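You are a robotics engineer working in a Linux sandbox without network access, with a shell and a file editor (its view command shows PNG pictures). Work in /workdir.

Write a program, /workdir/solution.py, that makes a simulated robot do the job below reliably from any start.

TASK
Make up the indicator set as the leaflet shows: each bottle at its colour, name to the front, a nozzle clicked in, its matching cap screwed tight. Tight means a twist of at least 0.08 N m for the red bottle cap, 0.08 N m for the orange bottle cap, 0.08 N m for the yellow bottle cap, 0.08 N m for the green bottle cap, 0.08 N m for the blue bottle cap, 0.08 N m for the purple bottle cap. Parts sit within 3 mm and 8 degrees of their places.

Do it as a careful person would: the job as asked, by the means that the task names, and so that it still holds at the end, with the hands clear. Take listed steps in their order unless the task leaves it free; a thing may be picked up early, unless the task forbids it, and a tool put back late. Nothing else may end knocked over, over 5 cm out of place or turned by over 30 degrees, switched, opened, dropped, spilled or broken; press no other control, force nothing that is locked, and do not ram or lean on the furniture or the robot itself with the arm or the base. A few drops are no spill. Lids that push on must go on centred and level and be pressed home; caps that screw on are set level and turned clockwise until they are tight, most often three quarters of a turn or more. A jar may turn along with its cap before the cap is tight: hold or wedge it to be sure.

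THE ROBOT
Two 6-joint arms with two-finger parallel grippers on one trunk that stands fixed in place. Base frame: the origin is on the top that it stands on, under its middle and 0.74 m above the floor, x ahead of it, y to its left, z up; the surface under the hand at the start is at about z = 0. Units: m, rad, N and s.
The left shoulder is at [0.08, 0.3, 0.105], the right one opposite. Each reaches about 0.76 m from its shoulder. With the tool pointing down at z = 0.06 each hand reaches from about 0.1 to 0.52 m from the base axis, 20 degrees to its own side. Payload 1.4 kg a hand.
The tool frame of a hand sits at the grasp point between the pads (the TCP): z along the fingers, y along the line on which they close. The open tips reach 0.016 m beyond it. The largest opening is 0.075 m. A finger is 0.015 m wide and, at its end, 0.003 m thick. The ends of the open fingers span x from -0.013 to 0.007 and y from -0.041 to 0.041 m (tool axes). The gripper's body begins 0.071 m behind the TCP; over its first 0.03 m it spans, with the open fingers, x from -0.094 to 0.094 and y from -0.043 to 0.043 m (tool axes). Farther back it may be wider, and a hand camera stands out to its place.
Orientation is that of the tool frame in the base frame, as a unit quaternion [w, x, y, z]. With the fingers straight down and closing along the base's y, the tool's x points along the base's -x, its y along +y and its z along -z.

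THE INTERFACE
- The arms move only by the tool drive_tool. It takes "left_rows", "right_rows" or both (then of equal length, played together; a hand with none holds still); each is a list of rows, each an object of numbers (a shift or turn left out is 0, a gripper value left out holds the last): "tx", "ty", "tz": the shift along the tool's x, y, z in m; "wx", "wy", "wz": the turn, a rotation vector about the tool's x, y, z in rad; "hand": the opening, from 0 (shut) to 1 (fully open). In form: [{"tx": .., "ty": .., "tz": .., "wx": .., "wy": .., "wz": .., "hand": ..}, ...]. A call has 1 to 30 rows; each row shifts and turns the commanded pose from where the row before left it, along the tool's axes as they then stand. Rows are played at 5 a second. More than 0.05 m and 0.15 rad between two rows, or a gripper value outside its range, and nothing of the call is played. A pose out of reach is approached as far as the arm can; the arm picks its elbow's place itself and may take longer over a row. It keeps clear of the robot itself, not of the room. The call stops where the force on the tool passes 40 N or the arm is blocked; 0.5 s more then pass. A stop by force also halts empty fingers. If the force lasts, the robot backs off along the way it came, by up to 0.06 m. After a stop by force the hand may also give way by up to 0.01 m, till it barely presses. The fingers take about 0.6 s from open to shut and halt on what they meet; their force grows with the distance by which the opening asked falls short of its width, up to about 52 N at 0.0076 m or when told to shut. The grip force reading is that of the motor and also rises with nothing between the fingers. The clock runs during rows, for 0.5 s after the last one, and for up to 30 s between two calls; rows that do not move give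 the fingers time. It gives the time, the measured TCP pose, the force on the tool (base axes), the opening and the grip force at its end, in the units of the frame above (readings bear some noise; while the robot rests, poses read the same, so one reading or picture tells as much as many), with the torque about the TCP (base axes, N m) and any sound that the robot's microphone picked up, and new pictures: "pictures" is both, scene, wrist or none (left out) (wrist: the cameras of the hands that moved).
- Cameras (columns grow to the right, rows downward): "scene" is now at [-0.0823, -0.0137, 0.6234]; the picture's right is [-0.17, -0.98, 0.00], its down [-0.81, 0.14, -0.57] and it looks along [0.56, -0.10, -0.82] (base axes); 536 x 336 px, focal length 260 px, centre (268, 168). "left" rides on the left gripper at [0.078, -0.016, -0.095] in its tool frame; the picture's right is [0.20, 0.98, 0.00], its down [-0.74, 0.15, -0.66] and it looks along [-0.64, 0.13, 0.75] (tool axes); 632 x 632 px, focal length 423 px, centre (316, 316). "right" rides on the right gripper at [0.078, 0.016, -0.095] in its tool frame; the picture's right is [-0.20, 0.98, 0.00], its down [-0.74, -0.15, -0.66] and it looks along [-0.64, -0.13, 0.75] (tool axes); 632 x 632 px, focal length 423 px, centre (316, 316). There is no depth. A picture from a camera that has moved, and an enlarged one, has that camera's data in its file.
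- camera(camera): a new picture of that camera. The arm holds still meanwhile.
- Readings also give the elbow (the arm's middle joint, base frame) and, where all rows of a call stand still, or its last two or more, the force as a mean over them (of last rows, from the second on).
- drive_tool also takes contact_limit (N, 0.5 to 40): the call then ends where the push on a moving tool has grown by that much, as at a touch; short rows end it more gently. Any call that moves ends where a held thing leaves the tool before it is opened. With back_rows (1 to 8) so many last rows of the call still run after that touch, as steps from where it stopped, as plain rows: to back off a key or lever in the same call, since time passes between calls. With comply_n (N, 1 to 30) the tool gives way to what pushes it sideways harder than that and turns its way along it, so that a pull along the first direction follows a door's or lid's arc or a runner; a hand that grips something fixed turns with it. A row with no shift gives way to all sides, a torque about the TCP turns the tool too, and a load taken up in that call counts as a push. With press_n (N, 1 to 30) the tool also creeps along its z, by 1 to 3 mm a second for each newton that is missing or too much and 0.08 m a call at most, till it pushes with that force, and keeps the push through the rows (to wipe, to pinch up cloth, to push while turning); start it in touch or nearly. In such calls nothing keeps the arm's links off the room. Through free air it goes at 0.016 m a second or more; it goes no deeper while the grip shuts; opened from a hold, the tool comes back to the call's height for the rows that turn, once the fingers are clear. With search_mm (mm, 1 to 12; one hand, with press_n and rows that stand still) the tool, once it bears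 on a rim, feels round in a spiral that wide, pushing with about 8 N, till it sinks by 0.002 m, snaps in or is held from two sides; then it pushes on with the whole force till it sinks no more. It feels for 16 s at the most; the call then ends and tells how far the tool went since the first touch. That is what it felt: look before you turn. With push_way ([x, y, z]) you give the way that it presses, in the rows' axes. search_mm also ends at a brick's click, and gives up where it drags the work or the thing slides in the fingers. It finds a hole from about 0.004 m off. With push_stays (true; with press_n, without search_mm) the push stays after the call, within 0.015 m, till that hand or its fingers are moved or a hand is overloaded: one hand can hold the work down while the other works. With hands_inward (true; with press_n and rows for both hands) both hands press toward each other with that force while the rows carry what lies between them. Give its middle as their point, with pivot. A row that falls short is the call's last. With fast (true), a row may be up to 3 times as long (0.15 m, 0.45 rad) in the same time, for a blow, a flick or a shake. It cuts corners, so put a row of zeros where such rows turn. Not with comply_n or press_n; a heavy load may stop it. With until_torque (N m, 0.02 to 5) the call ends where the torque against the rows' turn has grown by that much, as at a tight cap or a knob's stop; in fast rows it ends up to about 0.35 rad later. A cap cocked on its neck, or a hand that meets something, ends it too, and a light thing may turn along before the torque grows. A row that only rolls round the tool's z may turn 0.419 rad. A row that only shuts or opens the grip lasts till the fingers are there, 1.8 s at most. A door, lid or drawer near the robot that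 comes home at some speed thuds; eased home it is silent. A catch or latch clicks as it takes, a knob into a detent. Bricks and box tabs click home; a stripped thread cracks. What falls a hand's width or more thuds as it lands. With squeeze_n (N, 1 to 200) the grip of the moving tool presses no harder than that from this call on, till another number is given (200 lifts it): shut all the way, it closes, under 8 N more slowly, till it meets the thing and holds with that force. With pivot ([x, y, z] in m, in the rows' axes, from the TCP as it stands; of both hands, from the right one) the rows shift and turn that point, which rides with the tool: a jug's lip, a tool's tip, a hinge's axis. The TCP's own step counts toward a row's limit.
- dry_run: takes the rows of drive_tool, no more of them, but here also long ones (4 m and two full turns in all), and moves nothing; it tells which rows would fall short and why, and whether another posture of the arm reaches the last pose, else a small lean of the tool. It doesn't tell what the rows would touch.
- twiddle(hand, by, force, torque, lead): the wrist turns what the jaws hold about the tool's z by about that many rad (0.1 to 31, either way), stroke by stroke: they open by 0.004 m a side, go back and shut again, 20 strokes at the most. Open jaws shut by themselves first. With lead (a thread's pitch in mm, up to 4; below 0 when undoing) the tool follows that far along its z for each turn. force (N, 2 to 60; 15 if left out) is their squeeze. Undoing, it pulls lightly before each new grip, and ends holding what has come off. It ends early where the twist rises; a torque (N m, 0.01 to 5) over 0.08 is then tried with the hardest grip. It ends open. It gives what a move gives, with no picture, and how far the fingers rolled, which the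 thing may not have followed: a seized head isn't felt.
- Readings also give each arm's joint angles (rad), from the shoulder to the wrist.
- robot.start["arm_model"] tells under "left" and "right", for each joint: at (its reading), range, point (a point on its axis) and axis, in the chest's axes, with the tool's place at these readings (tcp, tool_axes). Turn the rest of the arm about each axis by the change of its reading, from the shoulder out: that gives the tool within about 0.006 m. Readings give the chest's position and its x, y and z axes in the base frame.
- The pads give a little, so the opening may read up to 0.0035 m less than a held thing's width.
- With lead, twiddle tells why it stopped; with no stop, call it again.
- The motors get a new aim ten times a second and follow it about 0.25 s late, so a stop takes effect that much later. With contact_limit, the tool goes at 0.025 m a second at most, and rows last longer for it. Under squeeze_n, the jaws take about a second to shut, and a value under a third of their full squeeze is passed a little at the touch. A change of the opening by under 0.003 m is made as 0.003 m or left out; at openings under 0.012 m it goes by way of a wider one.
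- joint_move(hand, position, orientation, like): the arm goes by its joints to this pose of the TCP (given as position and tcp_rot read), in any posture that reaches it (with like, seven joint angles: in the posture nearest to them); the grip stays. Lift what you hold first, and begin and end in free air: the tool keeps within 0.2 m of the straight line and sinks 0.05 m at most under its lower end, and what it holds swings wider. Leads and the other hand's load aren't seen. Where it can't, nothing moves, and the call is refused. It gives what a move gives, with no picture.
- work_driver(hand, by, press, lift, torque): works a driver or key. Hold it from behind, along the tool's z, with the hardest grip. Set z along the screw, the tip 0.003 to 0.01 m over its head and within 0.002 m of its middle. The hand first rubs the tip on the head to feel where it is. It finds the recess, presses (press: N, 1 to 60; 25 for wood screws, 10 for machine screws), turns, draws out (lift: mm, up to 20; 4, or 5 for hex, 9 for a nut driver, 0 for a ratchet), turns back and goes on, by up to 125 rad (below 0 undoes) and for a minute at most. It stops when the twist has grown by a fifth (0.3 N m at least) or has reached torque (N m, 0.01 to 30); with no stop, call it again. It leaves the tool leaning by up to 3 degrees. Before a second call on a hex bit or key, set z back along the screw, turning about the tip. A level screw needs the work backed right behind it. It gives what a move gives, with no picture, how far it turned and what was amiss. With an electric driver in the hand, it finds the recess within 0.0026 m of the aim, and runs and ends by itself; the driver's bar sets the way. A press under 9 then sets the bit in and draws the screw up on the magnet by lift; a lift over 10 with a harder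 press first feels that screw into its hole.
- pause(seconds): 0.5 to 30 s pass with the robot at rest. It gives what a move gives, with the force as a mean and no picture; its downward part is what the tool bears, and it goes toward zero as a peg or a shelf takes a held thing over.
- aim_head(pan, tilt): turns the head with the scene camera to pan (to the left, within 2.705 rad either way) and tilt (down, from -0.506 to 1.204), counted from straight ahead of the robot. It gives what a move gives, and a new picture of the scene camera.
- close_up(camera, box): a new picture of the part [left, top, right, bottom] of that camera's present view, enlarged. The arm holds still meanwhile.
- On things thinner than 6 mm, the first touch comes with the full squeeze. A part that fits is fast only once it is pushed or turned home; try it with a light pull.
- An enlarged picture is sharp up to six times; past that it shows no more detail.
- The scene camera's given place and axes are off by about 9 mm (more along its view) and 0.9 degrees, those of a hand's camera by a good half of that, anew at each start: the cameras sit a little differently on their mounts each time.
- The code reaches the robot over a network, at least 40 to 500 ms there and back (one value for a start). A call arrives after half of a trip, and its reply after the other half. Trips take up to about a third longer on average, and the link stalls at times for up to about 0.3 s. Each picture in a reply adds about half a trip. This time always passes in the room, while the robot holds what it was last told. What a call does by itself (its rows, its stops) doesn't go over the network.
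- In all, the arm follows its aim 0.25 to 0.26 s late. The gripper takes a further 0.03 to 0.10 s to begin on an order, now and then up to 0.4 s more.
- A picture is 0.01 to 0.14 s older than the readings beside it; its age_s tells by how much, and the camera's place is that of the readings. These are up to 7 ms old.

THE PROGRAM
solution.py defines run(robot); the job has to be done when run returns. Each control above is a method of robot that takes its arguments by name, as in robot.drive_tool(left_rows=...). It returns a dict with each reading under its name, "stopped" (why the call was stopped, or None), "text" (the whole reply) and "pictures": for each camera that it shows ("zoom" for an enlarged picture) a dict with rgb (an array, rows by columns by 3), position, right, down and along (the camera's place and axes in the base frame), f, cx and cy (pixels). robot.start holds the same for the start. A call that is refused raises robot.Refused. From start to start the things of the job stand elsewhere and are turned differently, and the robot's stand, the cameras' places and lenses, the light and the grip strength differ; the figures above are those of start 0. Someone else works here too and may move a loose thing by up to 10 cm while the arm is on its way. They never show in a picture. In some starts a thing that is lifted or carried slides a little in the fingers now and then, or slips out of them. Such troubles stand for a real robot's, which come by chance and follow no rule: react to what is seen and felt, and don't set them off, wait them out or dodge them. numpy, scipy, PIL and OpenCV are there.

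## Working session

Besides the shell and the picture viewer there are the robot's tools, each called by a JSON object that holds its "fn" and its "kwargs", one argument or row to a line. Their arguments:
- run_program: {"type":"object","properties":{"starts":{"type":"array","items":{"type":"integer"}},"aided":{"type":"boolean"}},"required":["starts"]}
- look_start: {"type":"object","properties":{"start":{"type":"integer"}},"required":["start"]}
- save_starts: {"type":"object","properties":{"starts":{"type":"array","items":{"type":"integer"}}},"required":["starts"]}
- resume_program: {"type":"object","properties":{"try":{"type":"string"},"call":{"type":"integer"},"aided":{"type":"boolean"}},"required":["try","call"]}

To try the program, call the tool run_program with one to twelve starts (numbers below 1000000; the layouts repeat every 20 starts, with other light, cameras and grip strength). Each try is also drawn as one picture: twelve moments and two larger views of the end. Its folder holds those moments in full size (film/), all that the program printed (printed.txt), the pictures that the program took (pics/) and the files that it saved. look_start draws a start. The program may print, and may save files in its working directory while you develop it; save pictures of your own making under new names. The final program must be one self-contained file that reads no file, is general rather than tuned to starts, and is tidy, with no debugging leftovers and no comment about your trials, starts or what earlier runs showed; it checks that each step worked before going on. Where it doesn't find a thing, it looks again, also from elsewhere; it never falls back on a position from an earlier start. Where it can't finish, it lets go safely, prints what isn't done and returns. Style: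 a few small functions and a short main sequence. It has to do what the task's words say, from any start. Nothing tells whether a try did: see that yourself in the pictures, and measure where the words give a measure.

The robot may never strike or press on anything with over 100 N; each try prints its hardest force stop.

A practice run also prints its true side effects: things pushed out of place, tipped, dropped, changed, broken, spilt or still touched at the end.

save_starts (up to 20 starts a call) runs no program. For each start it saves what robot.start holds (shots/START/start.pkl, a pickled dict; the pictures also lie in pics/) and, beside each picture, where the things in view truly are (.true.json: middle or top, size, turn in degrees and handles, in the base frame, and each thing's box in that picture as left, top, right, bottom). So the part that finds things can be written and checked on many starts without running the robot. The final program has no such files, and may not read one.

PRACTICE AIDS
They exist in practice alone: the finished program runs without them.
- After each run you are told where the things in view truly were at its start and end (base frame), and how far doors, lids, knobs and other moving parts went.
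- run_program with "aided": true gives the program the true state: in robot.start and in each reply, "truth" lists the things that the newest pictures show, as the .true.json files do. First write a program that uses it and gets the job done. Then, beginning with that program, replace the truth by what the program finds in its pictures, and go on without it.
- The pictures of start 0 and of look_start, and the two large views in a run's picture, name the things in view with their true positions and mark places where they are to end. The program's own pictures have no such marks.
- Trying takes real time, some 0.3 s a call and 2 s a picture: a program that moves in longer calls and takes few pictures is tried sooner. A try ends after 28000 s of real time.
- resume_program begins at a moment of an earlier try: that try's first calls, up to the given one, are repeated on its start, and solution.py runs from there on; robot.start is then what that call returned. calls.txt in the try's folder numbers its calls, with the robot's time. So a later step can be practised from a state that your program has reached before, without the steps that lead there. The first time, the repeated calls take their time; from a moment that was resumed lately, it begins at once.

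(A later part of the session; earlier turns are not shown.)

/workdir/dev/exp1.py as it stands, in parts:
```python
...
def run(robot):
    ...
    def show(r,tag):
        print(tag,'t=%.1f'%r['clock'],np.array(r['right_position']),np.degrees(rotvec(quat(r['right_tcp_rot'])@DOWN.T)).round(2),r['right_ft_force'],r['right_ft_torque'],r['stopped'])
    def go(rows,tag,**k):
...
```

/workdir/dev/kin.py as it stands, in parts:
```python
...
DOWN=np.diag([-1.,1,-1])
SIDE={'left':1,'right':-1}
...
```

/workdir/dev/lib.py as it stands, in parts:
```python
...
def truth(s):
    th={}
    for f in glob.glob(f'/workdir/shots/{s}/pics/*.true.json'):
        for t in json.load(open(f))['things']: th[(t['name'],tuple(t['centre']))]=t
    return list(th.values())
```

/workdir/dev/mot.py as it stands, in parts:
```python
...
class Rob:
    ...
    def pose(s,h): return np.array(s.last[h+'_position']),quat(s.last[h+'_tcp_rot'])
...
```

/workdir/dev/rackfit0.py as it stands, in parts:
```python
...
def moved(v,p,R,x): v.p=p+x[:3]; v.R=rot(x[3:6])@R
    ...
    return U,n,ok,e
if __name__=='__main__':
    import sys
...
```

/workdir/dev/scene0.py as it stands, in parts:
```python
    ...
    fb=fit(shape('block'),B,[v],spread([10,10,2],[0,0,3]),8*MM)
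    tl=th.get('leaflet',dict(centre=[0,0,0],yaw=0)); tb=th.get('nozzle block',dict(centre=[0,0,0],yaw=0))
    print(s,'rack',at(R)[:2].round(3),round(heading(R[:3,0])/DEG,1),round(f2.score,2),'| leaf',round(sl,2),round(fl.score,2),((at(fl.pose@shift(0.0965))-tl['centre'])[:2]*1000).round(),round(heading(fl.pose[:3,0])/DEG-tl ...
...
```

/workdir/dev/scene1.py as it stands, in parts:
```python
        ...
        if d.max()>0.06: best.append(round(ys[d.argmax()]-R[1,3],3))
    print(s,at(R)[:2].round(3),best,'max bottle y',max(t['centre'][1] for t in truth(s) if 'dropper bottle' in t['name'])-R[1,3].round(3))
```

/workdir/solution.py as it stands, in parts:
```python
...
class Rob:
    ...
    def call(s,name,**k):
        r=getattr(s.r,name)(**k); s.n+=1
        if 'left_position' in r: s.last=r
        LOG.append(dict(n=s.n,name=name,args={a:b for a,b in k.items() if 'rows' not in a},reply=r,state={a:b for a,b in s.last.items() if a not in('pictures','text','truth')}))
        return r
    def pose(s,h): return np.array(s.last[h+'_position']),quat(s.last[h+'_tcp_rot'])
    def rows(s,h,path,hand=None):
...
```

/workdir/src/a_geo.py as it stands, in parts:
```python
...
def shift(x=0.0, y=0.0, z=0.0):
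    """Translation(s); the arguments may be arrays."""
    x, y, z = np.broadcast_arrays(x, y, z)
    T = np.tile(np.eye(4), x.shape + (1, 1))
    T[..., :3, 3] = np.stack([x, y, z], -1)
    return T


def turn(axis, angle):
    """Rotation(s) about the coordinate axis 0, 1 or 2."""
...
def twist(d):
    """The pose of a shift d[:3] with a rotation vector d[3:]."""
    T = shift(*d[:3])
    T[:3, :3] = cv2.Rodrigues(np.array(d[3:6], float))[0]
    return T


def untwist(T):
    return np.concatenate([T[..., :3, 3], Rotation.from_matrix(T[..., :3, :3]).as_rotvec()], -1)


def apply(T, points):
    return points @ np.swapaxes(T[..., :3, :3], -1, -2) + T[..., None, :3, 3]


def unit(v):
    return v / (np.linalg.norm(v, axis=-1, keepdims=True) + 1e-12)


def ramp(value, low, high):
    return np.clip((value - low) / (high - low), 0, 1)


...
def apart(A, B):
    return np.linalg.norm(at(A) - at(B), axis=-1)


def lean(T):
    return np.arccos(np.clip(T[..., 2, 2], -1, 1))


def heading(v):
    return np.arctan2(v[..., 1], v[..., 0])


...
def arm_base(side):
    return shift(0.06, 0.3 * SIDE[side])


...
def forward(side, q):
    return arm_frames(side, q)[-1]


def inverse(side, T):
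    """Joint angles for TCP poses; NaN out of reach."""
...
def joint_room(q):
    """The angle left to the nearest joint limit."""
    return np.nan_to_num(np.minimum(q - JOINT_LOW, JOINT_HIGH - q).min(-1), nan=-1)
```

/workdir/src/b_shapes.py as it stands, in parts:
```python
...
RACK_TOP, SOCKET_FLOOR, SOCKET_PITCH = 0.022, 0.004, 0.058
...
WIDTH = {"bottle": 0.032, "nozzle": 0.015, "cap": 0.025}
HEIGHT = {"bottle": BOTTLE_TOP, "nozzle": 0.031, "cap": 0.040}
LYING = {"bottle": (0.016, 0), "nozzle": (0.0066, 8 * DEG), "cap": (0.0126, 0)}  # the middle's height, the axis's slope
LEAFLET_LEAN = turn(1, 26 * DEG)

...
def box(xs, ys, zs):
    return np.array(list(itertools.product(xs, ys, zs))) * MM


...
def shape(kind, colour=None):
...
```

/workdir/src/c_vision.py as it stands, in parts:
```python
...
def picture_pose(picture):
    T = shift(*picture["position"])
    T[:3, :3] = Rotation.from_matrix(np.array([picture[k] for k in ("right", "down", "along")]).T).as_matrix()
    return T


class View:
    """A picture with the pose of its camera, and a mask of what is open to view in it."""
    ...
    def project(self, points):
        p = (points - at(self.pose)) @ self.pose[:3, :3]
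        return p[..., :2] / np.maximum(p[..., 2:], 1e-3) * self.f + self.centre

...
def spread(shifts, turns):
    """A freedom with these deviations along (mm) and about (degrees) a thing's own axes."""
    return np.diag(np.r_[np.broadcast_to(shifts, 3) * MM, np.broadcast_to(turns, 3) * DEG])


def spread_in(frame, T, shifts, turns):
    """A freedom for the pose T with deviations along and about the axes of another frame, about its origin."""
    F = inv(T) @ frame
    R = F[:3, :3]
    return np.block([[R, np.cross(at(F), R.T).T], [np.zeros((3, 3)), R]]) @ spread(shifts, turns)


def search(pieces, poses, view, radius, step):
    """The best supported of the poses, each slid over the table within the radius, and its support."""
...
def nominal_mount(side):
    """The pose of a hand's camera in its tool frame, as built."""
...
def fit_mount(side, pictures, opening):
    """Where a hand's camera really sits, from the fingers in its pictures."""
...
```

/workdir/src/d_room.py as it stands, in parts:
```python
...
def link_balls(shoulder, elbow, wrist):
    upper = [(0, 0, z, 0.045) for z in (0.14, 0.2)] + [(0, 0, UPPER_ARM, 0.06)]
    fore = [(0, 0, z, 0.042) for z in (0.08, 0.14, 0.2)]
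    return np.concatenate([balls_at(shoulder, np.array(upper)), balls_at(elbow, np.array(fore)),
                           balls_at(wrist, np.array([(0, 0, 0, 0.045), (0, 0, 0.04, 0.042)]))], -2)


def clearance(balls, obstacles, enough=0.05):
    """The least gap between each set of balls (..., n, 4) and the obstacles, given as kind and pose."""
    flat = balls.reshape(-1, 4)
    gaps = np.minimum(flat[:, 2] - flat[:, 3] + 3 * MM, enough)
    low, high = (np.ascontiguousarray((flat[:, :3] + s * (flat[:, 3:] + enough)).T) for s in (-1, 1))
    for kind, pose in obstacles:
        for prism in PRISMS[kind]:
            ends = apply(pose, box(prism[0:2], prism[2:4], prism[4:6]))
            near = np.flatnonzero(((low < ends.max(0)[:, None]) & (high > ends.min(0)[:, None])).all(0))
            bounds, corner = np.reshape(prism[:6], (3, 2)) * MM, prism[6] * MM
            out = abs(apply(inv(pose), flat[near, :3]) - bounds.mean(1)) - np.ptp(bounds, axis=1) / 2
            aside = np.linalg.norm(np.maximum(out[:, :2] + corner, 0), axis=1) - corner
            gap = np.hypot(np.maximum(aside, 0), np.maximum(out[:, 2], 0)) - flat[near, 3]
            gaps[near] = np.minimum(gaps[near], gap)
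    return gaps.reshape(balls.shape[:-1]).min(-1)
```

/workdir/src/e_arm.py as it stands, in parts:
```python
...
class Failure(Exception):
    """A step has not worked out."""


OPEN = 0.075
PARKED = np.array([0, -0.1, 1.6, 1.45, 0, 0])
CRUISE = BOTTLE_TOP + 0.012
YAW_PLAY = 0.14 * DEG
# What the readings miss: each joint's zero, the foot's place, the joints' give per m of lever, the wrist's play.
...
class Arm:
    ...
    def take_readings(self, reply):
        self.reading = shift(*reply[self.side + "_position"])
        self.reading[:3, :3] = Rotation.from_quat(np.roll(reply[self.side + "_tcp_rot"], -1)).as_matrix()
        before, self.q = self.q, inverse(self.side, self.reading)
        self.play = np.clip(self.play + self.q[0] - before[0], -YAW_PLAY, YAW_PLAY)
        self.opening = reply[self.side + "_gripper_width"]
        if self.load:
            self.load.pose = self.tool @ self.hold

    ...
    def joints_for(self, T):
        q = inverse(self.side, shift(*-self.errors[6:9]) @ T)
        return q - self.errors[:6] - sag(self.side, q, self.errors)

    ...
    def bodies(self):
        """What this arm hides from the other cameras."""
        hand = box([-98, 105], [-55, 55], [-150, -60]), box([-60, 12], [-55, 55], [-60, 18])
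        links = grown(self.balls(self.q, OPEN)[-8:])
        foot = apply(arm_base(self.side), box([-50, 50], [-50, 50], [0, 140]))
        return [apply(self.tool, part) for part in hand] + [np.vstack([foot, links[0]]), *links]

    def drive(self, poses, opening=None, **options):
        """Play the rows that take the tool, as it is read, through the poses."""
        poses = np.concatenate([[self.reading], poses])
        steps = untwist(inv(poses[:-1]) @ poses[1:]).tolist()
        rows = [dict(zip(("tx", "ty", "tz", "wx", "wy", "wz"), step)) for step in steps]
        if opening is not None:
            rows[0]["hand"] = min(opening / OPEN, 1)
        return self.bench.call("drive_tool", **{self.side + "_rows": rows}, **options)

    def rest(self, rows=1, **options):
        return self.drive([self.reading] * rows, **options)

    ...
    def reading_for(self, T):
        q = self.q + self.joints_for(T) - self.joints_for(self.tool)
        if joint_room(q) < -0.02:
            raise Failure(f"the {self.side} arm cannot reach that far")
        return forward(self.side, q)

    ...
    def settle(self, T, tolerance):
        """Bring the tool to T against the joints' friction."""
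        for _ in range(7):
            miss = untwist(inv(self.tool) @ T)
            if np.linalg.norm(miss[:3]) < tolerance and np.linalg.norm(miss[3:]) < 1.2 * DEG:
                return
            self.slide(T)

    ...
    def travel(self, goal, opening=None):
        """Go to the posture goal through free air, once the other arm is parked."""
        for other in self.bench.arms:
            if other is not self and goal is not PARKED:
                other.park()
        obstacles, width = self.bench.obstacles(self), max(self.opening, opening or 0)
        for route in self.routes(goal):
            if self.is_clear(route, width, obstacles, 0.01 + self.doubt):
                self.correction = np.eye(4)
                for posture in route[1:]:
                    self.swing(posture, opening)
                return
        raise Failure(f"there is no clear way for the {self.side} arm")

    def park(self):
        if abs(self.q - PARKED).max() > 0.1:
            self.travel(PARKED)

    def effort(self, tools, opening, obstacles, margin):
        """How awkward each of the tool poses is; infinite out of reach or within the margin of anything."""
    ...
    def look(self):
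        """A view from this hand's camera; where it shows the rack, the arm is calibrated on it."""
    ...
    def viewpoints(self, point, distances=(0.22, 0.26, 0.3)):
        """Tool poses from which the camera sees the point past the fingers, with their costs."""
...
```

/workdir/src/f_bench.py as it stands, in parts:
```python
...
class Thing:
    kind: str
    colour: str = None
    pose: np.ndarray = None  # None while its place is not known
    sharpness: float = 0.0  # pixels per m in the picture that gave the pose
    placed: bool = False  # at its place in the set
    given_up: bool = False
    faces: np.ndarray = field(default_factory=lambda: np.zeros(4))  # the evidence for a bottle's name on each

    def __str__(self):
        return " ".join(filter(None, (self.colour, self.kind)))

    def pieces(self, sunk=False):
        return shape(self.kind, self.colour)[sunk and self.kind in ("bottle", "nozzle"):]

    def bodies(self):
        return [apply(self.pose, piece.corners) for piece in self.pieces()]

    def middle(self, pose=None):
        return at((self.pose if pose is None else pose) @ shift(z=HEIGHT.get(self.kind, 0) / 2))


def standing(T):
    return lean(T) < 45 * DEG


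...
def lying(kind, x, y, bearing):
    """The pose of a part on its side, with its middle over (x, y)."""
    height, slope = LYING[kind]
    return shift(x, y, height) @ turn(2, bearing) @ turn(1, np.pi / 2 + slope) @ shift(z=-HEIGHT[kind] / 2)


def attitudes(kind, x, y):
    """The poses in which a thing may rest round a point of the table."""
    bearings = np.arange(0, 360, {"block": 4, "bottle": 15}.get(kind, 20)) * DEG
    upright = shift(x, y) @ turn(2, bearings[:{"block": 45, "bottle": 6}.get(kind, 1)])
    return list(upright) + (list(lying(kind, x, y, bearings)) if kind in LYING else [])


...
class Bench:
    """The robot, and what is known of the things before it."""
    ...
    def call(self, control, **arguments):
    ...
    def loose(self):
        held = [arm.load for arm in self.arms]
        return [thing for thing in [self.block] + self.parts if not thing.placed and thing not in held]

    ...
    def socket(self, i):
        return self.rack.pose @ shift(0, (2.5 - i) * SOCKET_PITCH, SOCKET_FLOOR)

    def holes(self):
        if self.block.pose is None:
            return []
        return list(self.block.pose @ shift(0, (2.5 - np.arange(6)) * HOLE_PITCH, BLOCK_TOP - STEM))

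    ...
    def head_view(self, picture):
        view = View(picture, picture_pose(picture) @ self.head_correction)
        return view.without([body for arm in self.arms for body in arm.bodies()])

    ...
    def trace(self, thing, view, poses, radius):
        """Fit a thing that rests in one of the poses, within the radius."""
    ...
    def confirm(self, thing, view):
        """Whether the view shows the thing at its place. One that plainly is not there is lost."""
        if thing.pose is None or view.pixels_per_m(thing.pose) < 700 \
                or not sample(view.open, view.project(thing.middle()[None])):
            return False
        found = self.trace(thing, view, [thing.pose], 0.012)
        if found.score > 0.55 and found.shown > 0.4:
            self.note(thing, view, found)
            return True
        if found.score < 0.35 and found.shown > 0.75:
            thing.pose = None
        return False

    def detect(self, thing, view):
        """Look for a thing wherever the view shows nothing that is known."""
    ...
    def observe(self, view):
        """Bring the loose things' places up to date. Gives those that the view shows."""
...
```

```bash
cd /workdir/src; python3 - <<'E'
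s=open('b_shapes.py').read()
i=s.index('LYING ='); j=s.index('LEAFLET_LEAN =')
s=s[:i]+s[j:]
open('b_shapes.py','w').write(s)
s=open('f_bench.py').read()
s=s.replace('''    height, slope = LYING[kind]
    return shift(x, y, height) @ turn(2, bearing) @ turn(1, np.pi / 2 + slope) @ shift(z=-HEIGHT[kind] / 2)''','''    return shift(x, y, WIDTH[kind] / 2) @ turn(2, bearing) @ turn(1, np.pi / 2) @ shift(z=-HEIGHT[kind] / 2)''')
s=s.replace("if kind in LYING else","if kind in WIDTH else")
open('f_bench.py','w').write(s)
s=open('e_arm.py').read()
s=s.replace("steps = untwist(inv(poses[:-1]) @ poses[1:]).tolist()","steps = untwist(inv(poses[:-1]) @ poses[1:]).round(6).tolist()")
open('e_arm.py','w').write(s)
E
cat > g_look.py <<'E'


# ---------------------------------------------------------------- looking round

def look_from(arm, tools, costs):
    """Look from the cheapest of the tool poses that the arm can get to."""
    for i in np.argsort(costs)[:4]:
        if np.isfinite(costs[i]):
            try:
                arm.travel(arm.joints_for(tools[i]), OPEN)
            except NoWay:
                continue
            return arm.look()
    raise NoWay(f"the {arm.side} arm finds no place to look from")


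def look_at(bench, point, liking=lambda eyes: 0):
    """Look at a point with the better placed hand; liking rates the ways from the point to the camera."""
    offers = []
    for arm in bench.arms:
        tools, costs = arm.viewpoints(point)
        eyes = at(tools @ arm.mount) - point
        way = np.linalg.norm(arm.joints_for(tools) - arm.q, axis=1)
        costs = costs + 3 * np.linalg.norm(eyes, axis=1) + 0.2 * np.nan_to_num(way) - liking(unit(eyes))
        offers.append((arm, tools, costs + arm.random.uniform(0, 0.1, len(costs))))
    return look_from(*min(offers, key=lambda offer: offer[2].min()))


def zoom_on(bench, corners):
    """An enlarged view of the scene camera that takes in the corners; None if they are out of its picture."""
    picture = bench.robot.start["pictures"]["scene"]
    size = np.array(picture["rgb"].shape[1::-1])
    uv = View(picture, picture_pose(picture) @ bench.head_correction).project(corners)
    low, high = np.clip(uv.min(0), 0, size).astype(int), np.clip(uv.max(0), 0, size).astype(int)
    if (high - low).min() > 20:
        reply = bench.call("close_up", camera="scene", box=[*low.tolist(), *high.tolist()])
        return bench.head_view(reply["pictures"]["zoom"])


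def views_of_bench(bench, wanted):
    """Views over the whole bench: first from the head, then from the hands, nearest to the wanted thing first."""
    for arm in bench.arms:
        arm.park()
    for y in (0, 0.3, -0.3):
        for x in (0.13, -0.08):
            view = zoom_on(bench, apply(bench.rack.pose @ shift(x, y), box([-130, 130], [-175, 175], [0, 60])))
            if view:
                yield view
    spots = [at(bench.rack.pose @ shift(x, y)) for y in np.arange(-0.45, 0.46, 0.15) for x in (-0.08, 0.05, 0.2)]
    for _ in range(2):
        left = list(spots)
        while left:
            spot = left.pop(np.argmin([np.linalg.norm(spot - wanted()) for spot in left]))
            try:
                yield look_at(bench, spot, lambda eyes: bench.arms[0].random.uniform(0, 0.6, len(eyes)))
            except NoWay:
                continue


def survey(bench):
    """Look round until the place of every loose thing is known, or there is nowhere left to look."""
    def missing():
        return [thing for thing in bench.loose() if thing.pose is None and not thing.given_up]

    def likely_place():
        thing = missing()[0]
        side = {"bottle": 0.35, "cap": -0.4}.get(thing.kind, 0)
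        return at(bench.rack.pose @ shift(0.05, side)) if thing.last_seen is None else thing.last_seen

    if missing():
        for view in views_of_bench(bench, likely_place):
            bench.observe(view)
            if not missing():
                return
        for thing in missing():
            thing.given_up = True


def find_fixtures(bench):
    """Find the rack and the leaflet with the scene camera, and correct that camera's pose on the rack."""
    picture, pieces = bench.robot.start["pictures"]["scene"], bench.rack.pieces()
    for _ in range(3):
        view = View(picture, picture_pose(picture))
        T, _ = search(pieces[:6], [shift(0.25, -0.05) @ turn(2, a * DEG) for a in range(-8, 9, 4)], view, 0.22, 0.007)
        T = fit(pieces[:6], T, [view], spread([10, 10, 0], [0, 0, 3]), 10 * MM).pose
        found = fit(pieces, T, [view], spread_in(view.pose, T, 6, 0.6), 4 * MM)
        if found.score > 0.6:
            break
        picture = bench.call("camera", camera="scene")["pictures"]["scene"]
    else:
        raise Failure("the rack is not to be seen")
    bench.rack.pose = T
    bench.head_correction = inv(view.pose) @ T @ inv(found.pose) @ view.pose
    view, pieces = bench.head_view(picture), bench.leaflet.pieces()
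    poses = [T @ shift(0.2, y) @ turn(2, a * DEG) @ LEAFLET_LEAN for a in range(-20, 21, 4) for y in (-0.1, 0.1)]
    L, _ = search(pieces, poses, view, 0.13, 0.008)
    bench.leaflet.pose = fit(pieces, L, [view], spread_in(shift(*at(L)), L, [10, 10, 2], [0, 0.3, 3]), 10 * MM).pose


def calibrate(bench, arm):
    """Learn where the hand's camera sits and what the arm's readings miss, from views of the rack."""
    near = at(bench.socket(1 if arm.side == "left" else 4))
    for roll, slant, along in [(0, 10, 0), (50, 0, 0), (95, 15, 0), (10, 30, 0.1), (-50, 0, 0), (-95, 15, 0.03),
                               (-20, 0, 0.05), (30, 20, 0), (0, 0, 0)]:
        tools, costs = arm.viewpoints(near - [0.02, along * SIDE[arm.side], -0.02])
        off = abs(arm.joints_for(tools)[:, 5] - roll * DEG) + abs(np.pi - lean(tools) - slant * DEG)
        look_from(arm, tools, 0.3 * costs + np.nan_to_num(off))
        if len(arm.sightings) >= 7:
            break
    if len(arm.sightings) < 4:
        raise Failure(f"the {arm.side} hand's camera does not see the rack well enough")


def get_ready(bench):
    find_fixtures(bench)
    for arm in bench.arms:
        raised = arm.q + [0, -0.1, 0, 0.1, 0, 0]
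        arm.swing(np.minimum(raised, JOINT_HIGH - 0.05))
        arm.swing(PARKED)
        pictures = [bench.robot.start["pictures"][arm.side], arm.rest(pictures="wrist")["pictures"][arm.side]]
        found = fit_mount(arm.side, pictures, arm.opening)
        if found.score < 0.6:
            raise Failure(f"the {arm.side} hand's camera does not see its fingers")
        arm.mount = found.pose
    for arm in bench.arms[::-1]:
        calibrate(bench, arm)
    survey(bench)
E
python3 - <<'E'
s=open('e_arm.py').read()
s=s.replace('''    """A step has not worked out."""

''','''    """A step has not worked out."""


class NoWay(Failure):
    """A move is not possible; nothing has moved."""

''')
s=s.replace('raise Failure(f"there is no clear way','raise NoWay(f"there is no clear way').replace('raise Failure(f"the {self.side} arm cannot reach','raise NoWay(f"the {self.side} arm cannot reach')
open('e_arm.py','w').write(s)
s=open('f_bench.py').read()
s=s.replace('''    sharpness: float''','''    last_seen: np.ndarray = None
    sharpness: float''')
s=s.replace('''            thing.pose = None
        return False

    def detect''','''            thing.lose()
        return False

    def detect''')
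s=s.replace('''    def pieces(self, sunk''','''    def lose(self):
        if self.pose is not None:
            self.last_seen, self.pose, self.placed = at(self.pose) * [1, 1, 0], None, False

    def pieces(self, sunk''')
s=s.replace('''                    thing.pose = None
                    self.note''','''                    thing.lose()
                    self.note''')
open('f_bench.py','w').write(s)
E
cat > h_carry.py <<'E'


# ---------------------------------------------------------------- picking and carrying

# The point of the pads (tool frame) that meets a part, the part's height there, and the lift that frees it.
PAD = {"bottle": (-0.004, 0, 0.006), "nozzle": (0, 0, 0.013), "cap": (0, 0, 0.009)}
GRIP_HEIGHT = {"bottle": 0.043, "nozzle": 0.0128, "cap": 0.013}
LIFT = {"bottle": 0.06, "nozzle": 0.04, "cap": 0.05}
SQUEEZE = {"bottle": 25, "nozzle": 35, "cap": 25}
SPARE = 0.016  # how much wider than a part the fingers open
SLANTS = np.array([-110, -90, -75, -60, -50, -40, -30, -20, -10, 0, 10, 20, 30, 40, 50, 60, 75, 90, 110]) * DEG


def grips(kind, slants=SLANTS):
    """Tool poses in a part's frame, slanted about the line on which the fingers close."""
    slanted = shift(z=GRIP_HEIGHT[kind]) @ turn(1, slants) @ DOWN @ shift(*-np.array(PAD[kind]))
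    return (turn(2, np.arange(4 if kind == "bottle" else 1) * np.pi / 2)[:, None] @ slanted).reshape(-1, 4, 4)


def raised(kind, T):
    return shift(z=LIFT[kind]) @ T


def best_tools(arm, part, poses, choices):
    """For each pose of a part and each grip, the least effort and its tool pose; round parts may be spun."""
    count = 1 if part.kind == "bottle" else 24 if standing(poses[0]) else 2
    tools = poses[:, None, None] @ turn(2, np.arange(count) * 2 * np.pi / count) @ choices[:, None]
    opening, obstacles = WIDTH[part.kind] + SPARE, arm.bench.obstacles(arm, part)
    costs = arm.effort(tools, opening, obstacles, 0.0025)
    fine = np.isfinite(costs)
    costs[fine] += 0.5 * arm.effort(raised(part.kind, tools[fine]), opening, obstacles, 0.008)
    if poses[0, 2, 3] > 2 * MM:  # over the rack, a camera in front of it sees the most
        costs += 0.2 * (1 + tools[..., :3, 0] @ arm.bench.rack.pose[:3, 0])
    best = costs.argmin(-1)[..., None]
    return np.take_along_axis(costs, best, -1)[..., 0], np.take_along_axis(tools, best[..., None, None], 2)[:, :, 0]


def free_spots(bench, part, goal, count=16):
    """Poses on clear stretches of the table where a part can be put down, standing or lying as it is."""
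    points = np.array([(x, y, 0.03, 0) for x in np.arange(0.1, 0.47, 0.03) for y in np.arange(-0.45, 0.46, 0.03)])
    gaps = clearance(points[:, None] + [0, 0, 0, 0.001], bench.obstacles(None, part), 0.09, table=False)
    detour = sum(np.linalg.norm(points[:, :2] - at(T)[:2], axis=1) for T in (part.pose, goal))
    cost, spots = np.where(gaps > 0.045, detour - 3 * gaps, np.inf), []
    while len(spots) < count and np.isfinite(cost.min()):
        spots.append(points[cost.argmin(), :2])
        cost[np.linalg.norm(points[:, :2] - spots[-1], axis=1) < 0.055] = np.inf
    bearings = np.arange(0, 360, 30) * DEG
    if not standing(part.pose):
        return np.concatenate([lying(part.kind, x, y, bearings) for x, y in spots])
    return np.concatenate([shift(x, y) @ turn(2, bearings[:12 if part.kind == "bottle" else 1]) for x, y in spots])


@dataclass
class Plan:
    cost: float
    arm: Arm
    tool: np.ndarray  # where to grip
    spot: np.ndarray = None  # where to put the part down for another grip, if it cannot go straight to its goal


def plan_carry(bench, part, goal, detours=True):
    """The easiest way to get a part to its goal."""
    choices = grips(part.kind)
    starts = [best_tools(arm, part, part.pose[None], choices) for arm in bench.arms]
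    ends = [best_tools(arm, part, goal[None], choices)[0] for arm in bench.arms]
    plans = [Plan((costs + end).min(), arm, tools[0, (costs + end).argmin()])
             for arm, (costs, tools), end in zip(bench.arms, starts, ends)]
    if detours and min(plan.cost for plan in plans) > 6:
        spots = free_spots(bench, part, goal)
        stops = [best_tools(arm, part, spots, choices)[0] for arm in bench.arms]
        onward = np.min([(stop + end).min(1) for stop, end in zip(stops, ends)], 0)
        for arm, (costs, tools), stop in zip(bench.arms, starts, stops):
            total = costs + stop + onward[:, None]
            i, k = np.unravel_index(total.argmin(), total.shape)
            plans.append(Plan(total.min() + 1, arm, tools[0, k], spots[i]))
    return min(plans, key=lambda plan: plan.cost)


def holds(arm, kind):
    return -0.005 < arm.opening - WIDTH[kind] < 0.003


def close_in(arm, part, tool):
    """Go down from above until the open fingers are round the part, and shut them."""
    arm.settle(raised(part.kind, tool), 0.003)
    arm.slide(shift(z=MM) @ tool, 0.08)
    arm.settle(tool, 0.001)
    arm.rest(opening=0, squeeze_n=SQUEEZE[part.kind])
    if not holds(arm, part.kind):
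        release(arm, part.kind)
        raise Failure(f"the grip on the {part} has missed")


def pick(bench, arm, part, tool):
    """Look at a part from above, grip it and lift it."""
    grip, opening = inv(part.pose) @ tool, WIDTH[part.kind] + SPARE
    arm.travel(arm.joints_for(raised(part.kind, tool)), opening)
    if part not in bench.observe(arm.look()):
        part.lose()
        raise Failure(f"the {part} is not where it was")
    change, tool = untwist(inv(tool) @ part.pose @ grip), part.pose @ grip
    if np.linalg.norm(change[:3]) > 0.015 or np.linalg.norm(change[3:]) > 20 * DEG \
            or np.isinf(arm.effort(tool[None], opening, bench.obstacles(arm, part), MM)[0]):
        raise Failure(f"the {part} lies otherwise than it seemed")
    close_in(arm, part, tool)
    arm.load, arm.hold = part, inv(grip)
    arm.slide(raised(part.kind, tool), 0.06)
    check_grip(arm)


def check_grip(arm):
    if not holds(arm, arm.load.kind):
        part, arm.load = arm.load, None
        part.lose()
        raise Failure(f"the {part} has slipped out of the fingers")


def measure_hold(arm, view):
    """Find how the part sits in the fingers; it may have slid or swung."""
    part, tool = arm.load, arm.tool
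    pads = tool @ shift(*PAD[part.kind])
    best = Fit(None, -1, 0)
    for slides, swings in [([0], [0]), (np.arange(0, 13, 3), np.arange(-24, 25, 6))]:
        poses = [shift(z=-slide * MM) @ pads @ turn(1, swing * DEG) @ inv(pads) @ part.pose
                 for slide in slides for swing in swings]
        T, _ = search(part.pieces(), poses, view, 0, 0.002)
        found = fit(part.pieces(), T, [view], spread_in(pads, T, [1.5, 0.5, 1.5], [1, 4, 1]), 3 * MM)
        best = max(best, found, key=lambda found: found.score)
        if best.score > 0.75:
            break
    if best.score > 0.45:
        part.pose, arm.hold = best.pose, inv(tool) @ best.pose


def bring(arm, goal):
    """Carry the part to above its goal. Gives the view from there, and the goal, spun to suit the arm."""
    part = arm.load
    costs, tools = best_tools(arm, part, goal[None], inv(arm.hold)[None])
    if np.isinf(costs[0, 0]):
        raise NoWay(f"the {part} cannot be taken to its place as it is held")
    goal = tools[0, 0] @ arm.hold
    arm.travel(arm.joints_for(raised(part.kind, tools[0, 0])))
    view = arm.look()
    check_grip(arm)
    measure_hold(arm, view)
    return view, goal


def line_up(arm, goal, height, tolerance):
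    """Hold the part this high over its goal."""
    T = shift(z=height) @ goal @ inv(arm.hold)
    arm.settle(shift(z=arm.tool[2, 3] - T[2, 3]) @ T, 0.003)
    arm.slide(shift(z=MM) @ T, 0.08)
    arm.settle(T, tolerance)


def release(arm, kind):
    """Open the fingers and draw them straight up."""
    arm.load = None
    arm.rest(opening=WIDTH[kind] + SPARE)
    arm.slide(raised(kind, arm.tool), 0.08)


def put_down(bench, arm, spot):
    part = arm.load
    view, spot = bring(arm, spot)
    bench.observe(view)
    line_up(arm, spot, 0.005, 0.002)
    arm.slide(shift(z=-1.5 * MM) @ spot @ inv(arm.hold), 0.02)
    release(arm, part.kind)
    part.pose, part.sharpness = shift(*(at(part.pose) - at(spot)) * [1, 1, 0]) @ spot, 0


def read_name(bench, bottle):
    """Look round a bottle until it is known which face bears its name."""
    for _ in range(5):
        if bottle.pose is None or bottle.faces[0] > 0.3 or (bottle.faces[1:] < -0.3).all():
            return
        normals = -(bottle.pose @ turn(2, np.flatnonzero(bottle.faces > -0.3) * np.pi / 2))[:, :3, 0]
        bench.observe(look_at(bench, bottle.middle(), lambda eyes: 3 * ramp(eyes @ normals.T, 0.2, 0.45).sum(1)))


def fetch(bench, part, goal):
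    """Get a part into a hand that can take it to its goal, by way of the table if need be. Gives that arm."""
    for _ in range(4):
        survey(bench)
        if part.kind == "bottle":
            read_name(bench, part)
        if part.pose is None:
            raise Failure(f"the {part} is not to be found")
        plan = plan_carry(bench, part, goal)
        if np.isinf(plan.cost):
            raise NoWay(f"the {part} cannot be gripped where it is")
        pick(bench, plan.arm, part, plan.tool)
        if plan.spot is None:
            return plan.arm
        put_down(bench, plan.arm, plan.spot)
    raise Failure(f"the {part} cannot be got to its place")
E
python3 - <<'E'
s=open('d_room.py').read()
s=s.replace("def clearance(balls, obstacles, enough=0.05):","def clearance(balls, obstacles, enough=0.05, table=True):")
s=s.replace("gaps = np.minimum(flat[:, 2] - flat[:, 3] + 3 * MM, enough)","gaps = np.minimum(flat[:, 2] - flat[:, 3] + (3 * MM if table else enough), enough)")
open('d_room.py','w').write(s)
s=open('f_bench.py').read()
s=s.replace('''        return [(t.kind, t.pose) for t in things if t.pose is not None and t not in (besides, arm.load)] \\
            + [("pole", np.eye(4))] + [("arm foot", arm_base(side)) for side in SIDE] \\
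            + [("parked arm", arm_base(side)) for side in SIDE if side != arm.side]''','''        held = [other.load for other in self.arms]
        return [(t.kind, t.pose) for t in things if t.pose is not None and t is not besides and t not in held] \\
            + [("pole", np.eye(4))] + [("arm foot", arm_base(side)) for side in SIDE] \\
            + [("parked arm", arm_base(other.side)) for other in self.arms if arm not in (other, None)]''')
open('f_bench.py','w').write(s)
E
cat > i_steps.py <<'E'


# ---------------------------------------------------------------- the leaflet's steps

def rack_bottle(bench, i):
    bottle, goal = bench.bottles[i], bench.socket(i)
    arm = fetch(bench, bottle, goal)
    bring(arm, goal)
    line_up(arm, goal, RACK_TOP - SOCKET_FLOOR + 0.003, 0.0007)
    arm.slide(shift(z=-0.004) @ goal @ inv(arm.hold), 0.025, contact_limit=10)
    release(arm, "bottle")
    bottle.pose, bottle.placed = goal, True
    view = arm.look()
    bench.trace(bottle, view, [goal], 0.004)
E
cat > z_main.py <<'E'


def run(robot):
    bench = Bench(robot)
    get_ready(bench)
    for i in range(6):
        rack_bottle(bench, i)
E
```

```text
(no output)
```

```bash
cd /workdir; cat > dev/hooks.py <<'E'


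# ================= development hooks (not in the final program)
import pickle as _pk, time as _tm, traceback as _tb, functools as _ft, re as _re, os as _os
np.set_printoptions(precision=4, suppress=True, linewidth=200)
_S = dict(n=0, clock=0, replies=[], f=None, t0=_tm.time(), depth=0, bench=None)
def L(*a):
    if _S['f'] is None: _S['f'] = open(_os.environ.get('LOGTO', 'log.txt'), 'w')
    print(f"[{_S['n']:4d} {_S['clock']:6.1f} {_tm.time()-_S['t0']:5.0f}]", ' ' * _S['depth'], *a, file=_S['f'], flush=True)
def P(T):
    if T is None: return None
    return f"({T[0,3]*1e3:.1f},{T[1,3]*1e3:.1f},{T[2,3]*1e3:.1f} h{heading(T[:3,0 if lean(T)<0.8 or lean(T)>1.9 else 2])/DEG:.0f} l{lean(T)/DEG:.1f})"
def D(A, B):
    "B relative to A, world axes"
    return f"[{' '.join(f'{v:.1f}' for v in (at(B)-at(A))*1e3)} | {' '.join(f'{v:.1f}' for v in untwist(B@inv(A))[3:]/DEG)}]"
_call = Bench.call
def _logged_call(self, control, **a):
    _S['bench'] = self; _S['n'] += 1
    r = _call(self, control, **a)
    _S['clock'] = r.get('clock', _S['clock'])
    _S['replies'].append((_S['n'], control, {k: v for k, v in a.items() if 'rows' not in k}, {**r, 'pictures': {c: {k: v for k, v in p.items() if k != 'rgb'} for c, p in r.get('pictures', {}).items()}}))
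    side = next((s for s in SIDE if s + '_rows' in a or a.get('hand') == s), None)
    opts = {k: v for k, v in a.items() if 'rows' not in k}
    if side and (opts.keys() - {'pictures'} or r['stopped'] or 'sound' in r['text']):
        arm = self.arms[side == 'right']
        L('call', control, side, opts, 'tool', P(arm.tool), 'w%.1f' % (arm.opening * 1e3), 'F', r[side + '_ft_force'], 'g', r[side + '_grip_force'], 'stop:', r['stopped'],
          {k: v for k, v in r.items() if not k.startswith(('left_', 'right_', 'chest', 'head')) and k not in ('text', 'pictures', 'truth', 'clock', 'stopped')})
    return r
Bench.call = _logged_call
def _wrap(owner, name, before=None, after=None, nest=False):
    g = globals(); f = getattr(owner, name) if owner else g.get(name)
    if f is None: return
    @_ft.wraps(f)
    def w(*a, **k):
        b = before(*a, **k) if before else None
        _S['depth'] += nest
        try: r = f(*a, **k)
        except Failure as e:
            if nest: L('FAIL', name, e)
            raise
        finally: _S['depth'] -= nest
        if after: after(r, b, *a, **k)
        return r
    if owner: setattr(owner, name, w)
    else: g[name] = w
_wrap(Arm, 'calibrate', lambda s, T, c: s.tool, lambda r, b, s, T, c: L('calib', s.side, len(s.sightings), 'jump', D(b, T), 'resid', D(inv(s.correction) @ T, T), 'sd', (np.sqrt(np.diag(c)) / [MM, MM, MM, DEG, DEG, DEG]).round(2)))
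_wrap(Arm, 'settle', lambda s, T, t: (_S['n'], s.tool), lambda r, b, s, T, t: L('settle', _S['n'] - b[0], D(T, b[1]), '->', D(T, s.tool)))
_wrap(Arm, 'travel', lambda s, q, o=None: (_S['n'], _tm.process_time()), lambda r, b, s, q, o=None: L('travel', s.side, _S['n'] - b[0], (q / DEG).round(), D(forward(s.side, q), s.reading), 'cpu %.1f' % (_tm.process_time() - b[1])))
_wrap(Bench, 'observe', lambda s, v: ({t: t.pose for t in s.loose()}, _tm.process_time()), lambda r, b, s, v: L('observe', 'cpu %.1f' % (_tm.process_time() - b[1]), '; '.join(f"{t} {'NEW ' + P(t.pose) if b[0][t] is None else '%.1f' % (apart(b[0][t], t.pose) * 1e3)}" for t in r), 'LOST', [str(t) for t in b[0] if t.pose is None and b[0][t] is not None]))
_wrap(None, 'plan_carry', lambda *a, **k: _tm.process_time(), lambda r, b, bench, part, goal, **k: L('plan', part, P(part.pose), part.faces.round(1), r.arm.side, 'cost %.2f' % r.cost, P(r.tool), 'spot', P(r.spot), 'cpu %.1f' % (_tm.process_time() - b)))
_wrap(None, 'measure_hold', lambda arm, v: arm.load.pose, lambda r, b, arm, v: L('hold', (untwist(inv(arm.tool) @ arm.load.pose @ inv(b) @ arm.tool) / [MM, MM, MM, DEG, DEG, DEG]).round(1), 'foot', D(b, arm.load.pose)))
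_wrap(None, 'fit_mount', None, lambda r, b, side, *a: L('mount', side, D(nominal_mount(side), r.pose), round(r.score, 2)))
for _n in ('get_ready', 'rack_bottle', 'fit_nozzle', 'screw_cap', 'pick', 'put_down', 'survey', 'bring', 'release', 'line_up', 'read_name'):
    _wrap(None, _n, (lambda n: lambda *a, **k: L(n, *[str(x) for x in a if isinstance(x, (int, Thing))]) if n not in ('survey', 'read_name') else None)(_n), None, True)
def snapshot(bench, name):
    things = [bench.rack, bench.leaflet, bench.block] + bench.parts
    _pk.dump(dict(things=[t.__dict__ for t in things], head=bench.head_correction, scene=bench.robot.start['pictures'].get('scene') or _S.get('scene'), n=_S['n'],
                  arms=[{**{k: v for k, v in a.__dict__.items() if k != 'bench'}, 'load': a.load and things.index(a.load)} for a in bench.arms]), open(f'snap_{name}.pkl', 'wb'))
    L('SNAP', name)
def restore(robot, path):
    s = _pk.load(open(path, 'rb')); bench = Bench(robot)
    things = [bench.rack, bench.leaflet, bench.block] + bench.parts
    for t, d in zip(things, s['things']): t.__dict__.update(d)
    for a, d in zip(bench.arms, s['arms']):
        a.__dict__.update(d); a.load = a.load and things[a.load]; a.take_readings(robot.start)
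    bench.head_correction = s['head']; _S['n'] = s['n']; _S['scene'] = s['scene']
    robot.start.setdefault('pictures', {})['scene'] = s['scene']
    return bench
for _n in ('get_ready', 'rack_bottle', 'fit_nozzle', 'screw_cap'):
    _wrap(None, _n, None, (lambda n: lambda r, b, bench, *a: snapshot(bench, f"{n}{''.join(str(x) for x in a if isinstance(x, int))}"))(_n))
_run = run
def run(robot):
    _S['start'] = {**robot.start, 'pictures': {c: {k: v for k, v in p.items() if k != 'rgb'} for c, p in robot.start.get('pictures', {}).items()}}
    try: globals().get('experiment', _run)(robot)
    except Exception: L(_tb.format_exc()); print(_tb.format_exc()[-700:])
    finally:
        _pk.dump((_S['start'], _S['replies']), open('replies.pkl', 'wb')); L('END')
        print('calls', _S['n'], 'clock', _S['clock'], 'real', round(_tm.time() - _S['t0']), 'cpu', round(_tm.process_time()))
E
cat > dev/build.sh <<'E'
#!/bin/sh
# build.sh [experiment file]
cd /workdir; cat src/*.py dev/hooks.py $1 > solution.py; python3 -m py_compile solution.py && wc -l solution.py
E
chmod +x dev/build.sh; dev/build.sh
cat > dev/fake.py <<'E'
"""Kinematic stand-in with oracle perception, to exercise planning on the saved layouts."""
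import sys,os,glob,pickle,json,time
os.environ['LOGTO']='/tmp/fake.txt'; os.chdir('/tmp')
for _f in sorted(glob.glob('/workdir/src/*.py'))+['/workdir/dev/hooks.py']: exec(compile(open(_f).read(),_f,'exec'))
def truth(s):
    th={}
    for f in glob.glob(f'/workdir/shots/{s}/pics/*.true.json'):
        for t in json.load(open(f))['things']: th[(t['name'],tuple(t['centre']))]=t
    return list(th.values())
RACKS={s:R for s,_,R in pickle.load(open('/workdir/dev/racks.pkl','rb'))}
class Fake:
    class Refused(Exception): pass
    def __init__(s,n):
        s.start=pickle.load(open(f'/workdir/shots/{n}/start.pkl','rb')); s.T={}; s.w={h:0.075 for h in SIDE}; s.t=0; s.width=0.032; s.calls=0; s.pics=0
        for h in SIDE:
            T=shift(*s.start[h+'_position']); T[:3,:3]=Rotation.from_quat(np.roll(s.start[h+'_tcp_rot'],-1)).as_matrix(); s.T[h]=T
    def reply(s):
        r=dict(stopped=None,text='',clock=s.t,pictures={})
        for h in SIDE: r.update({h+'_position':at(s.T[h]).tolist(),h+'_tcp_rot':np.roll(Rotation.from_matrix(s.T[h][:3,:3]).as_quat(),1).tolist(),h+'_gripper_width':s.w[h],h+'_ft_force':[0,0,0],h+'_grip_force':0})
        return r
    def drive_tool(s,**k):
        s.calls+=1; s.t+=0.8
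        for h in SIDE:
            rows=k.get(h+'_rows',[]); assert len(rows)<=30
            for r in rows:
                d=np.array([r.get(a,0) for a in ('tx','ty','tz','wx','wy','wz')]); assert np.linalg.norm(d[:3])<=0.05 and np.linalg.norm(d[3:])<=0.15,d
                s.T[h]=s.T[h]@twist(d); s.t+=0.2; assert joint_room(inverse(h,s.T[h]))>-0.001,('limit',inverse(h,s.T[h]))
                if 'hand' in r: s.w[h]=r['hand']*0.075 if r['hand']>0 else s.width
        return s.reply()
def setup(n,rng):
    fk=Fake(n); b=Bench(fk); th=truth(n); R=RACKS[n]
    blk=[t for t in th if t['name']=='nozzle block']; lf=[t for t in th if t['name']=='leaflet']
    find_fixtures(b); v=b.head_view(fk.start['pictures']['scene']); b.detect(b.block,v)
    if blk:
        T=shift(*blk[0]['centre'][:2])@turn(2,(blk[0]['yaw']+90)*DEG); off=shift(*(at(T)-at(b.block.pose)))
        b.block.pose=T; b.rack.pose=off@b.rack.pose; b.leaflet.pose=off@b.leaflet.pose
    nz=[]
    for t in th:
        x,y,_=t['centre']; c=t['name'].split()[0]
        if 'dropper bottle' in t['name']: p=b.bottles[COLOURS.index(c)]; p.pose=shift(x,y)@turn(2,(t['yaw']+90)*DEG); p.faces[0]=1
        elif 'cap' in t['name']: b.caps[COLOURS.index(c)].pose=lying('cap',x,y,t['yaw']*DEG+rng.integers(4)*np.pi/2) if t['tilt']>45 else shift(x,y)
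        elif 'dropper nozzle' in t['name'] and t['tilt']>45: nz.append(lying('nozzle',x,y,t['yaw']*DEG+rng.integers(4)*np.pi/2))
    H=b.holes()
    for T in nz: H.pop(0 if T[1,3]>b.block.pose[1,3] else -1)
    for p,T in zip(b.nozzles,sorted(nz+H,key=lambda T:-T[1,3])): p.pose=T
    for p in b.bottles+b.caps:
        while p.pose is None:
            x,y=rng.uniform(0.14,0.45),b.rack.pose[1,3]+rng.uniform(0.3,0.46)*(1 if p.kind=='bottle' else -1)
            if clearance(np.array([[[x,y,0.02,0.001]]]),b.obstacles(None),table=False)[0]>0.035: p.pose=shift(x,y); p.faces[0]=1
    return fk,b
def _look(arm):
    arm.rest(); arm.bench.robot.pics+=1
    if len(arm.sightings)<8: arm.sightings.append(0)
Arm.look=_look; Bench.observe=lambda s,v:s.loose(); measure_hold=lambda arm,v:None; Bench.trace=lambda *a:None
def ready(b):
    for arm in b.arms:
        arm.swing(np.minimum(arm.q+[0,-0.1,0,0.1,0,0],JOINT_HIGH-0.05)); arm.swing(PARKED)
    for arm in b.arms[::-1]: calibrate(b,arm)
if __name__=='__main__':
  for n in map(int,sys.argv[1:]):
    fk,b=setup(n,np.random.default_rng(n)); t0=time.time(); out=[]
    L('=== start',n); ready(b); t1=fk.t
    for kind,parts,z in (('bottle',b.bottles,0),('nozzle',b.nozzles,BOTTLE_TOP-STEM),('cap',b.caps,0.064)):
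        fk.width=WIDTH[kind]; todo=list(range(6)); out.append('|')
        for rep in range(3):
          for i in list(todo):
            goal=b.socket(i)@shift(z=z); p0=fk.pics
            try:
                if kind=='cap': b.nozzles[i].pose=None; b.nozzles[i].given_up=True
                arm=fetch(b,parts[i],goal); _,g=bring(arm,goal); line_up(arm,g,0,0.001); sl=180-lean(arm.tool)/DEG; release(arm,kind); parts[i].placed=True; todo.remove(i)
                out.append(f"{i}{arm.side[0].upper()}{sl:.0f}{'+'*((fk.pics-p0)//2-1)}")
            except Failure as e:
                out.append(f'{i}!({e})')
                for a in b.arms:
                    if a.load: a.load.lose(); a.load.given_up=True; a.load=None
    print(n,' '.join(out),'cal t',round(t1),'t',round(fk.t),'calls',fk.calls,'cpu',round(time.time()-t0),flush=True)
E
cp /tmp/racks.pkl dev/; python3 dev/fake.py 0 1 5
```

```text
1386 solution.pyTraceback (most recent call last):
  File "/workdir/dev/fake.py", line 61, in <module>
    fk,b=setup(n,np.random.default_rng(n)); t0=time.time(); out=[]
         ~~~~~^^^^^^^^^^^^^^^^^^^^^^^^^^^^
  File "/workdir/dev/fake.py", line 35, in setup
    T=shift(*blk[0]['centre'][:2])@turn(2,(blk[0]['yaw']+90)*DEG); off=shift(*(at(T)-at(b.block.pose)))
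                                                                                     ~~^^^^^^^^^^^^^^
  File "/workdir/src/a_geo.py", line 63, in at
    return T[..., :3, 3]
           ~^^^^^^^^^^^^
TypeError: 'NoneType' object is not subscriptable
```

```bash
cd /workdir; wc -l src/*.py; sed -i "s/b.detect(b.block,v)/b.block.pose=fit(shape('block'),search(shape('block'),[shift(0.35,-0.08)@turn(2,a*DEG) for a in range(-30,31,5)],v,0.2,0.008)[0],[v],spread([10,10,0],[0,0,3]),8*MM).pose/" dev/fake.py;  python3 dev/fake.py 0 1 5
```

```text
  126 src/a_geo.py
   75 src/b_shapes.py
  252 src/c_vision.py
   60 src/d_room.py
  223 src/e_arm.py
  226 src/f_bench.py
  127 src/g_look.py
  198 src/h_carry.py
   14 src/i_steps.py
    7 src/z_main.py
 1308 totalTraceback (most recent call last):
  File "/workdir/dev/fake.py", line 62, in <module>
    L('=== start',n); ready(b); t1=fk.t
                      ~~~~~^^^
  File "/workdir/dev/fake.py", line 58, in ready
    for arm in b.arms[::-1]: calibrate(b,arm)
                             ~~~~~~~~~^^^^^^^
  File "/workdir/src/g_look.py", line 107, in calibrate
    look_from(arm, tools, 0.3 * costs + np.nan_to_num(off))
    ~~~~~~~~~^^^^^^^^^^^^^^^^^^^^^^^^^^^^^^^^^^^^^^^^^^^^^^
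  File "/workdir/src/g_look.py", line 14, in look_from
    raise NoWay(f"the {arm.side} arm finds no place to look from")
NoWay: the right arm finds no place to look from
```

```bash
cd /workdir; sed -i 's/upper = \[(0, 0, z, 0.045) for z in (0.14, 0.2)\] + \[(0, 0, UPPER_ARM, 0.06)\]/upper = [(0, 0, 0.185, 0.045), (0, 0, UPPER_ARM, 0.06)]/' src/d_room.py; sed -i 's/self.balls(self.q, OPEN)\[-8:\]/self.balls(self.q, OPEN)[-7:]/' src/e_arm.py;  python3 dev/fake.py 0 1 5
```

```text
0 | 0L0 1L0 2L10 3R0+ 4!(the blue bottle cannot be gripped where it is) 5R10 4!(the blue bottle cannot be gripped where it is) 4!(the blue bottle cannot be gripped where it is) | 0R0 1R0 2R0 3R0 4R0 5R0 | 0R0 1R0 2R0 3R0 4R0 5R50+ cal t 57 t 394 calls 257 cpu 4
1 | 0L30 1L0 2L10 3L10 4L20 5R0+ | 0L0 1L0 2R10 3R0 4R0 5R60+ | 0R20 1R0 2R30 3R0 4R0 5R0 cal t 56 t 414 calls 267 cpu 5
5 | 0L0 1L0 2L0 3L0 4L10 5L30 | 0L0 1L0 2L10 3R10 4R0 5!(the nozzle cannot be gripped where it is) 5!(the nozzle cannot be gripped where it is) 5!(the nozzle cannot be gripped where it is) | 0R20 1R60+ 2R0 3R0 4R0 5R60 cal t 57 t 372 calls 239 cpu 4
```

```bash
cd /workdir; dev/build.sh; python3 dev/fake.py $(seq 0 19) 2>&1 | sed 's/(the [a-z ]* cannot be gripped where it is)//g'
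```

```text
1386 solution.py
0 | 0L0 1L0 2L10 3R0+ 4! 5R10 4! 4! | 0R0 1R0 2R0 3R0 4R0 5R0 | 0R0 1R0 2R0 3R0 4R0 5R50+ cal t 57 t 394 calls 257 cpu 5
1 | 0L30 1L0 2L10 3L10 4L20 5R0+ | 0L0 1L0 2R10 3R0 4R0 5R60+ | 0R20 1R0 2R30 3R0 4R0 5R0 cal t 56 t 414 calls 267 cpu 5
2 | 0L20 1L0 2L10 3L10 4L20 5R0+ | 0L0 1L0 2R0 3R0 4R0 5! 5! 5! | 0R20 1R0 2R0 3R0 4R0 5R0 cal t 56 t 374 calls 238 cpu 4
3 | 0L0 1L0 2L10 3L20 4R0+ 5R20 | 0R10 1R0 2R0 3R0 4R0 5R0 | 0R10 1R60+ 2R0 3R10 4R50 5R0 cal t 54 t 413 calls 268 cpu 6
4 | 0L10 1L0 2L0 3L10 4L20 5R0+ | 0L60+ 1L10 2R0 3R0 4R0 5R60 | 0R20 1R0 2R50 3R0 4R0 5R0 cal t 56 t 412 calls 262 cpu 6
5 | 0L0 1L0 2L0 3L0 4L10 5L30 | 0L0 1L0 2L10 3R10 4R0 5! 5! 5! | 0R20 1R60+ 2R0 3R0 4R0 5R60 cal t 57 t 372 calls 239 cpu 6
6 | 0L10 1L0 2L10 3L10 4L20 5R0+ | 0L0 1L0 2R0 3R0 4R0 5R60 | 0R20 1R0 2R0 3R0 4R0 5R60 cal t 56 t 390 calls 250 cpu 3
7 | 0L0 1L0 2L0 3L10 4L20 5R0+ | 0L0 1L0 2R0 3R0 4R0 5R0 | 0R20 1R0 2R0 3R0 4R0 5R0 cal t 56 t 380 calls 249 cpu 4
8 | 0L10 1L0 2L0 3L10 4L20 5R0+ | 0L0 1L0 2R0 3R0 4R0 5R60+ | 0R20 1R0 2R0 3R0 4R0 5R0 cal t 56 t 408 calls 263 cpu 4
9 | 0L10 1L0 2L10 3L20 4R30 5R10 | 0L0 1R10 2R0 3R0 4R0 5R0 | 0R60 1R0 2R60 3R0 4R0 5R0 cal t 54 t 389 calls 244 cpu 3
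10 | 0L10 1L0 2L10 3L20 4R0+ 5R0+ | 0R60 1R0 2R0 3R0 4R0 5R60+ | 0R0 1R0 2! 3R60+ 4R60 5R0 2! 2! cal t 56 t 433 calls 275 cpu 5
11 | 0L0 1L0 2L0 3! 4L10 5L30 3! 3! | 0L0 1L0 2L0 3R0 4R0 5R0 | 0R20 1R60+ 2R60+ 3R0 4R0 5R0 cal t 59 t 387 calls 254 cpu 5
12 | 0L0 1L0 2L0 3L10 4R30 5R0+ | 0L0 1L0 2R0 3R0 4R0 5R0 | 0R10 1R0 2R0 3R0 4R0 5R0 cal t 57 t 396 calls 254 cpu 5
13 | 0L0 1L0 2L10 3L0 4L30 5R0+ | 0L60+ 1R0 2R0 3R0 4R0 5R0 | 0R20 1R10 2R60+ 3R60 4R0 5R0 cal t 56 t 434 calls 277 cpu 4
14 | 0L10 1L0 2L0 3L10 4L20 5R0+ | 0L0 1L0 2R0 3R0 4R0 5R60+ | 0R20 1R10 2R0 3R60+ 4R0 5R0 cal t 56 t 427 calls 276 cpu 4
15 | 0L0 1L0 2L0 3L10 4L20 5R0+ | 0L60 1L0 2L0 3R0 4R0 5R0 | 0R20 1R10 2R0 3R60 4R0 5R0 cal t 57 t 386 calls 249 cpu 3
Traceback (most recent call last):
  File "/workdir/dev/fake.py", line 62, in <module>
    L('=== start',n); ready(b); t1=fk.t
                      ~~~~~^^^
  File "/workdir/dev/fake.py", line 58, in ready
    for arm in b.arms[::-1]: calibrate(b,arm)
                             ~~~~~~~~~^^^^^^^
  File "/workdir/src/g_look.py", line 107, in calibrate
    look_from(arm, tools, 0.3 * costs + np.nan_to_num(off))
    ~~~~~~~~~^^^^^^^^^^^^^^^^^^^^^^^^^^^^^^^^^^^^^^^^^^^^^^
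  File "/workdir/src/g_look.py", line 14, in look_from
    raise NoWay(f"the {arm.side} arm finds no place to look from")
NoWay: the right arm finds no place to look from
```

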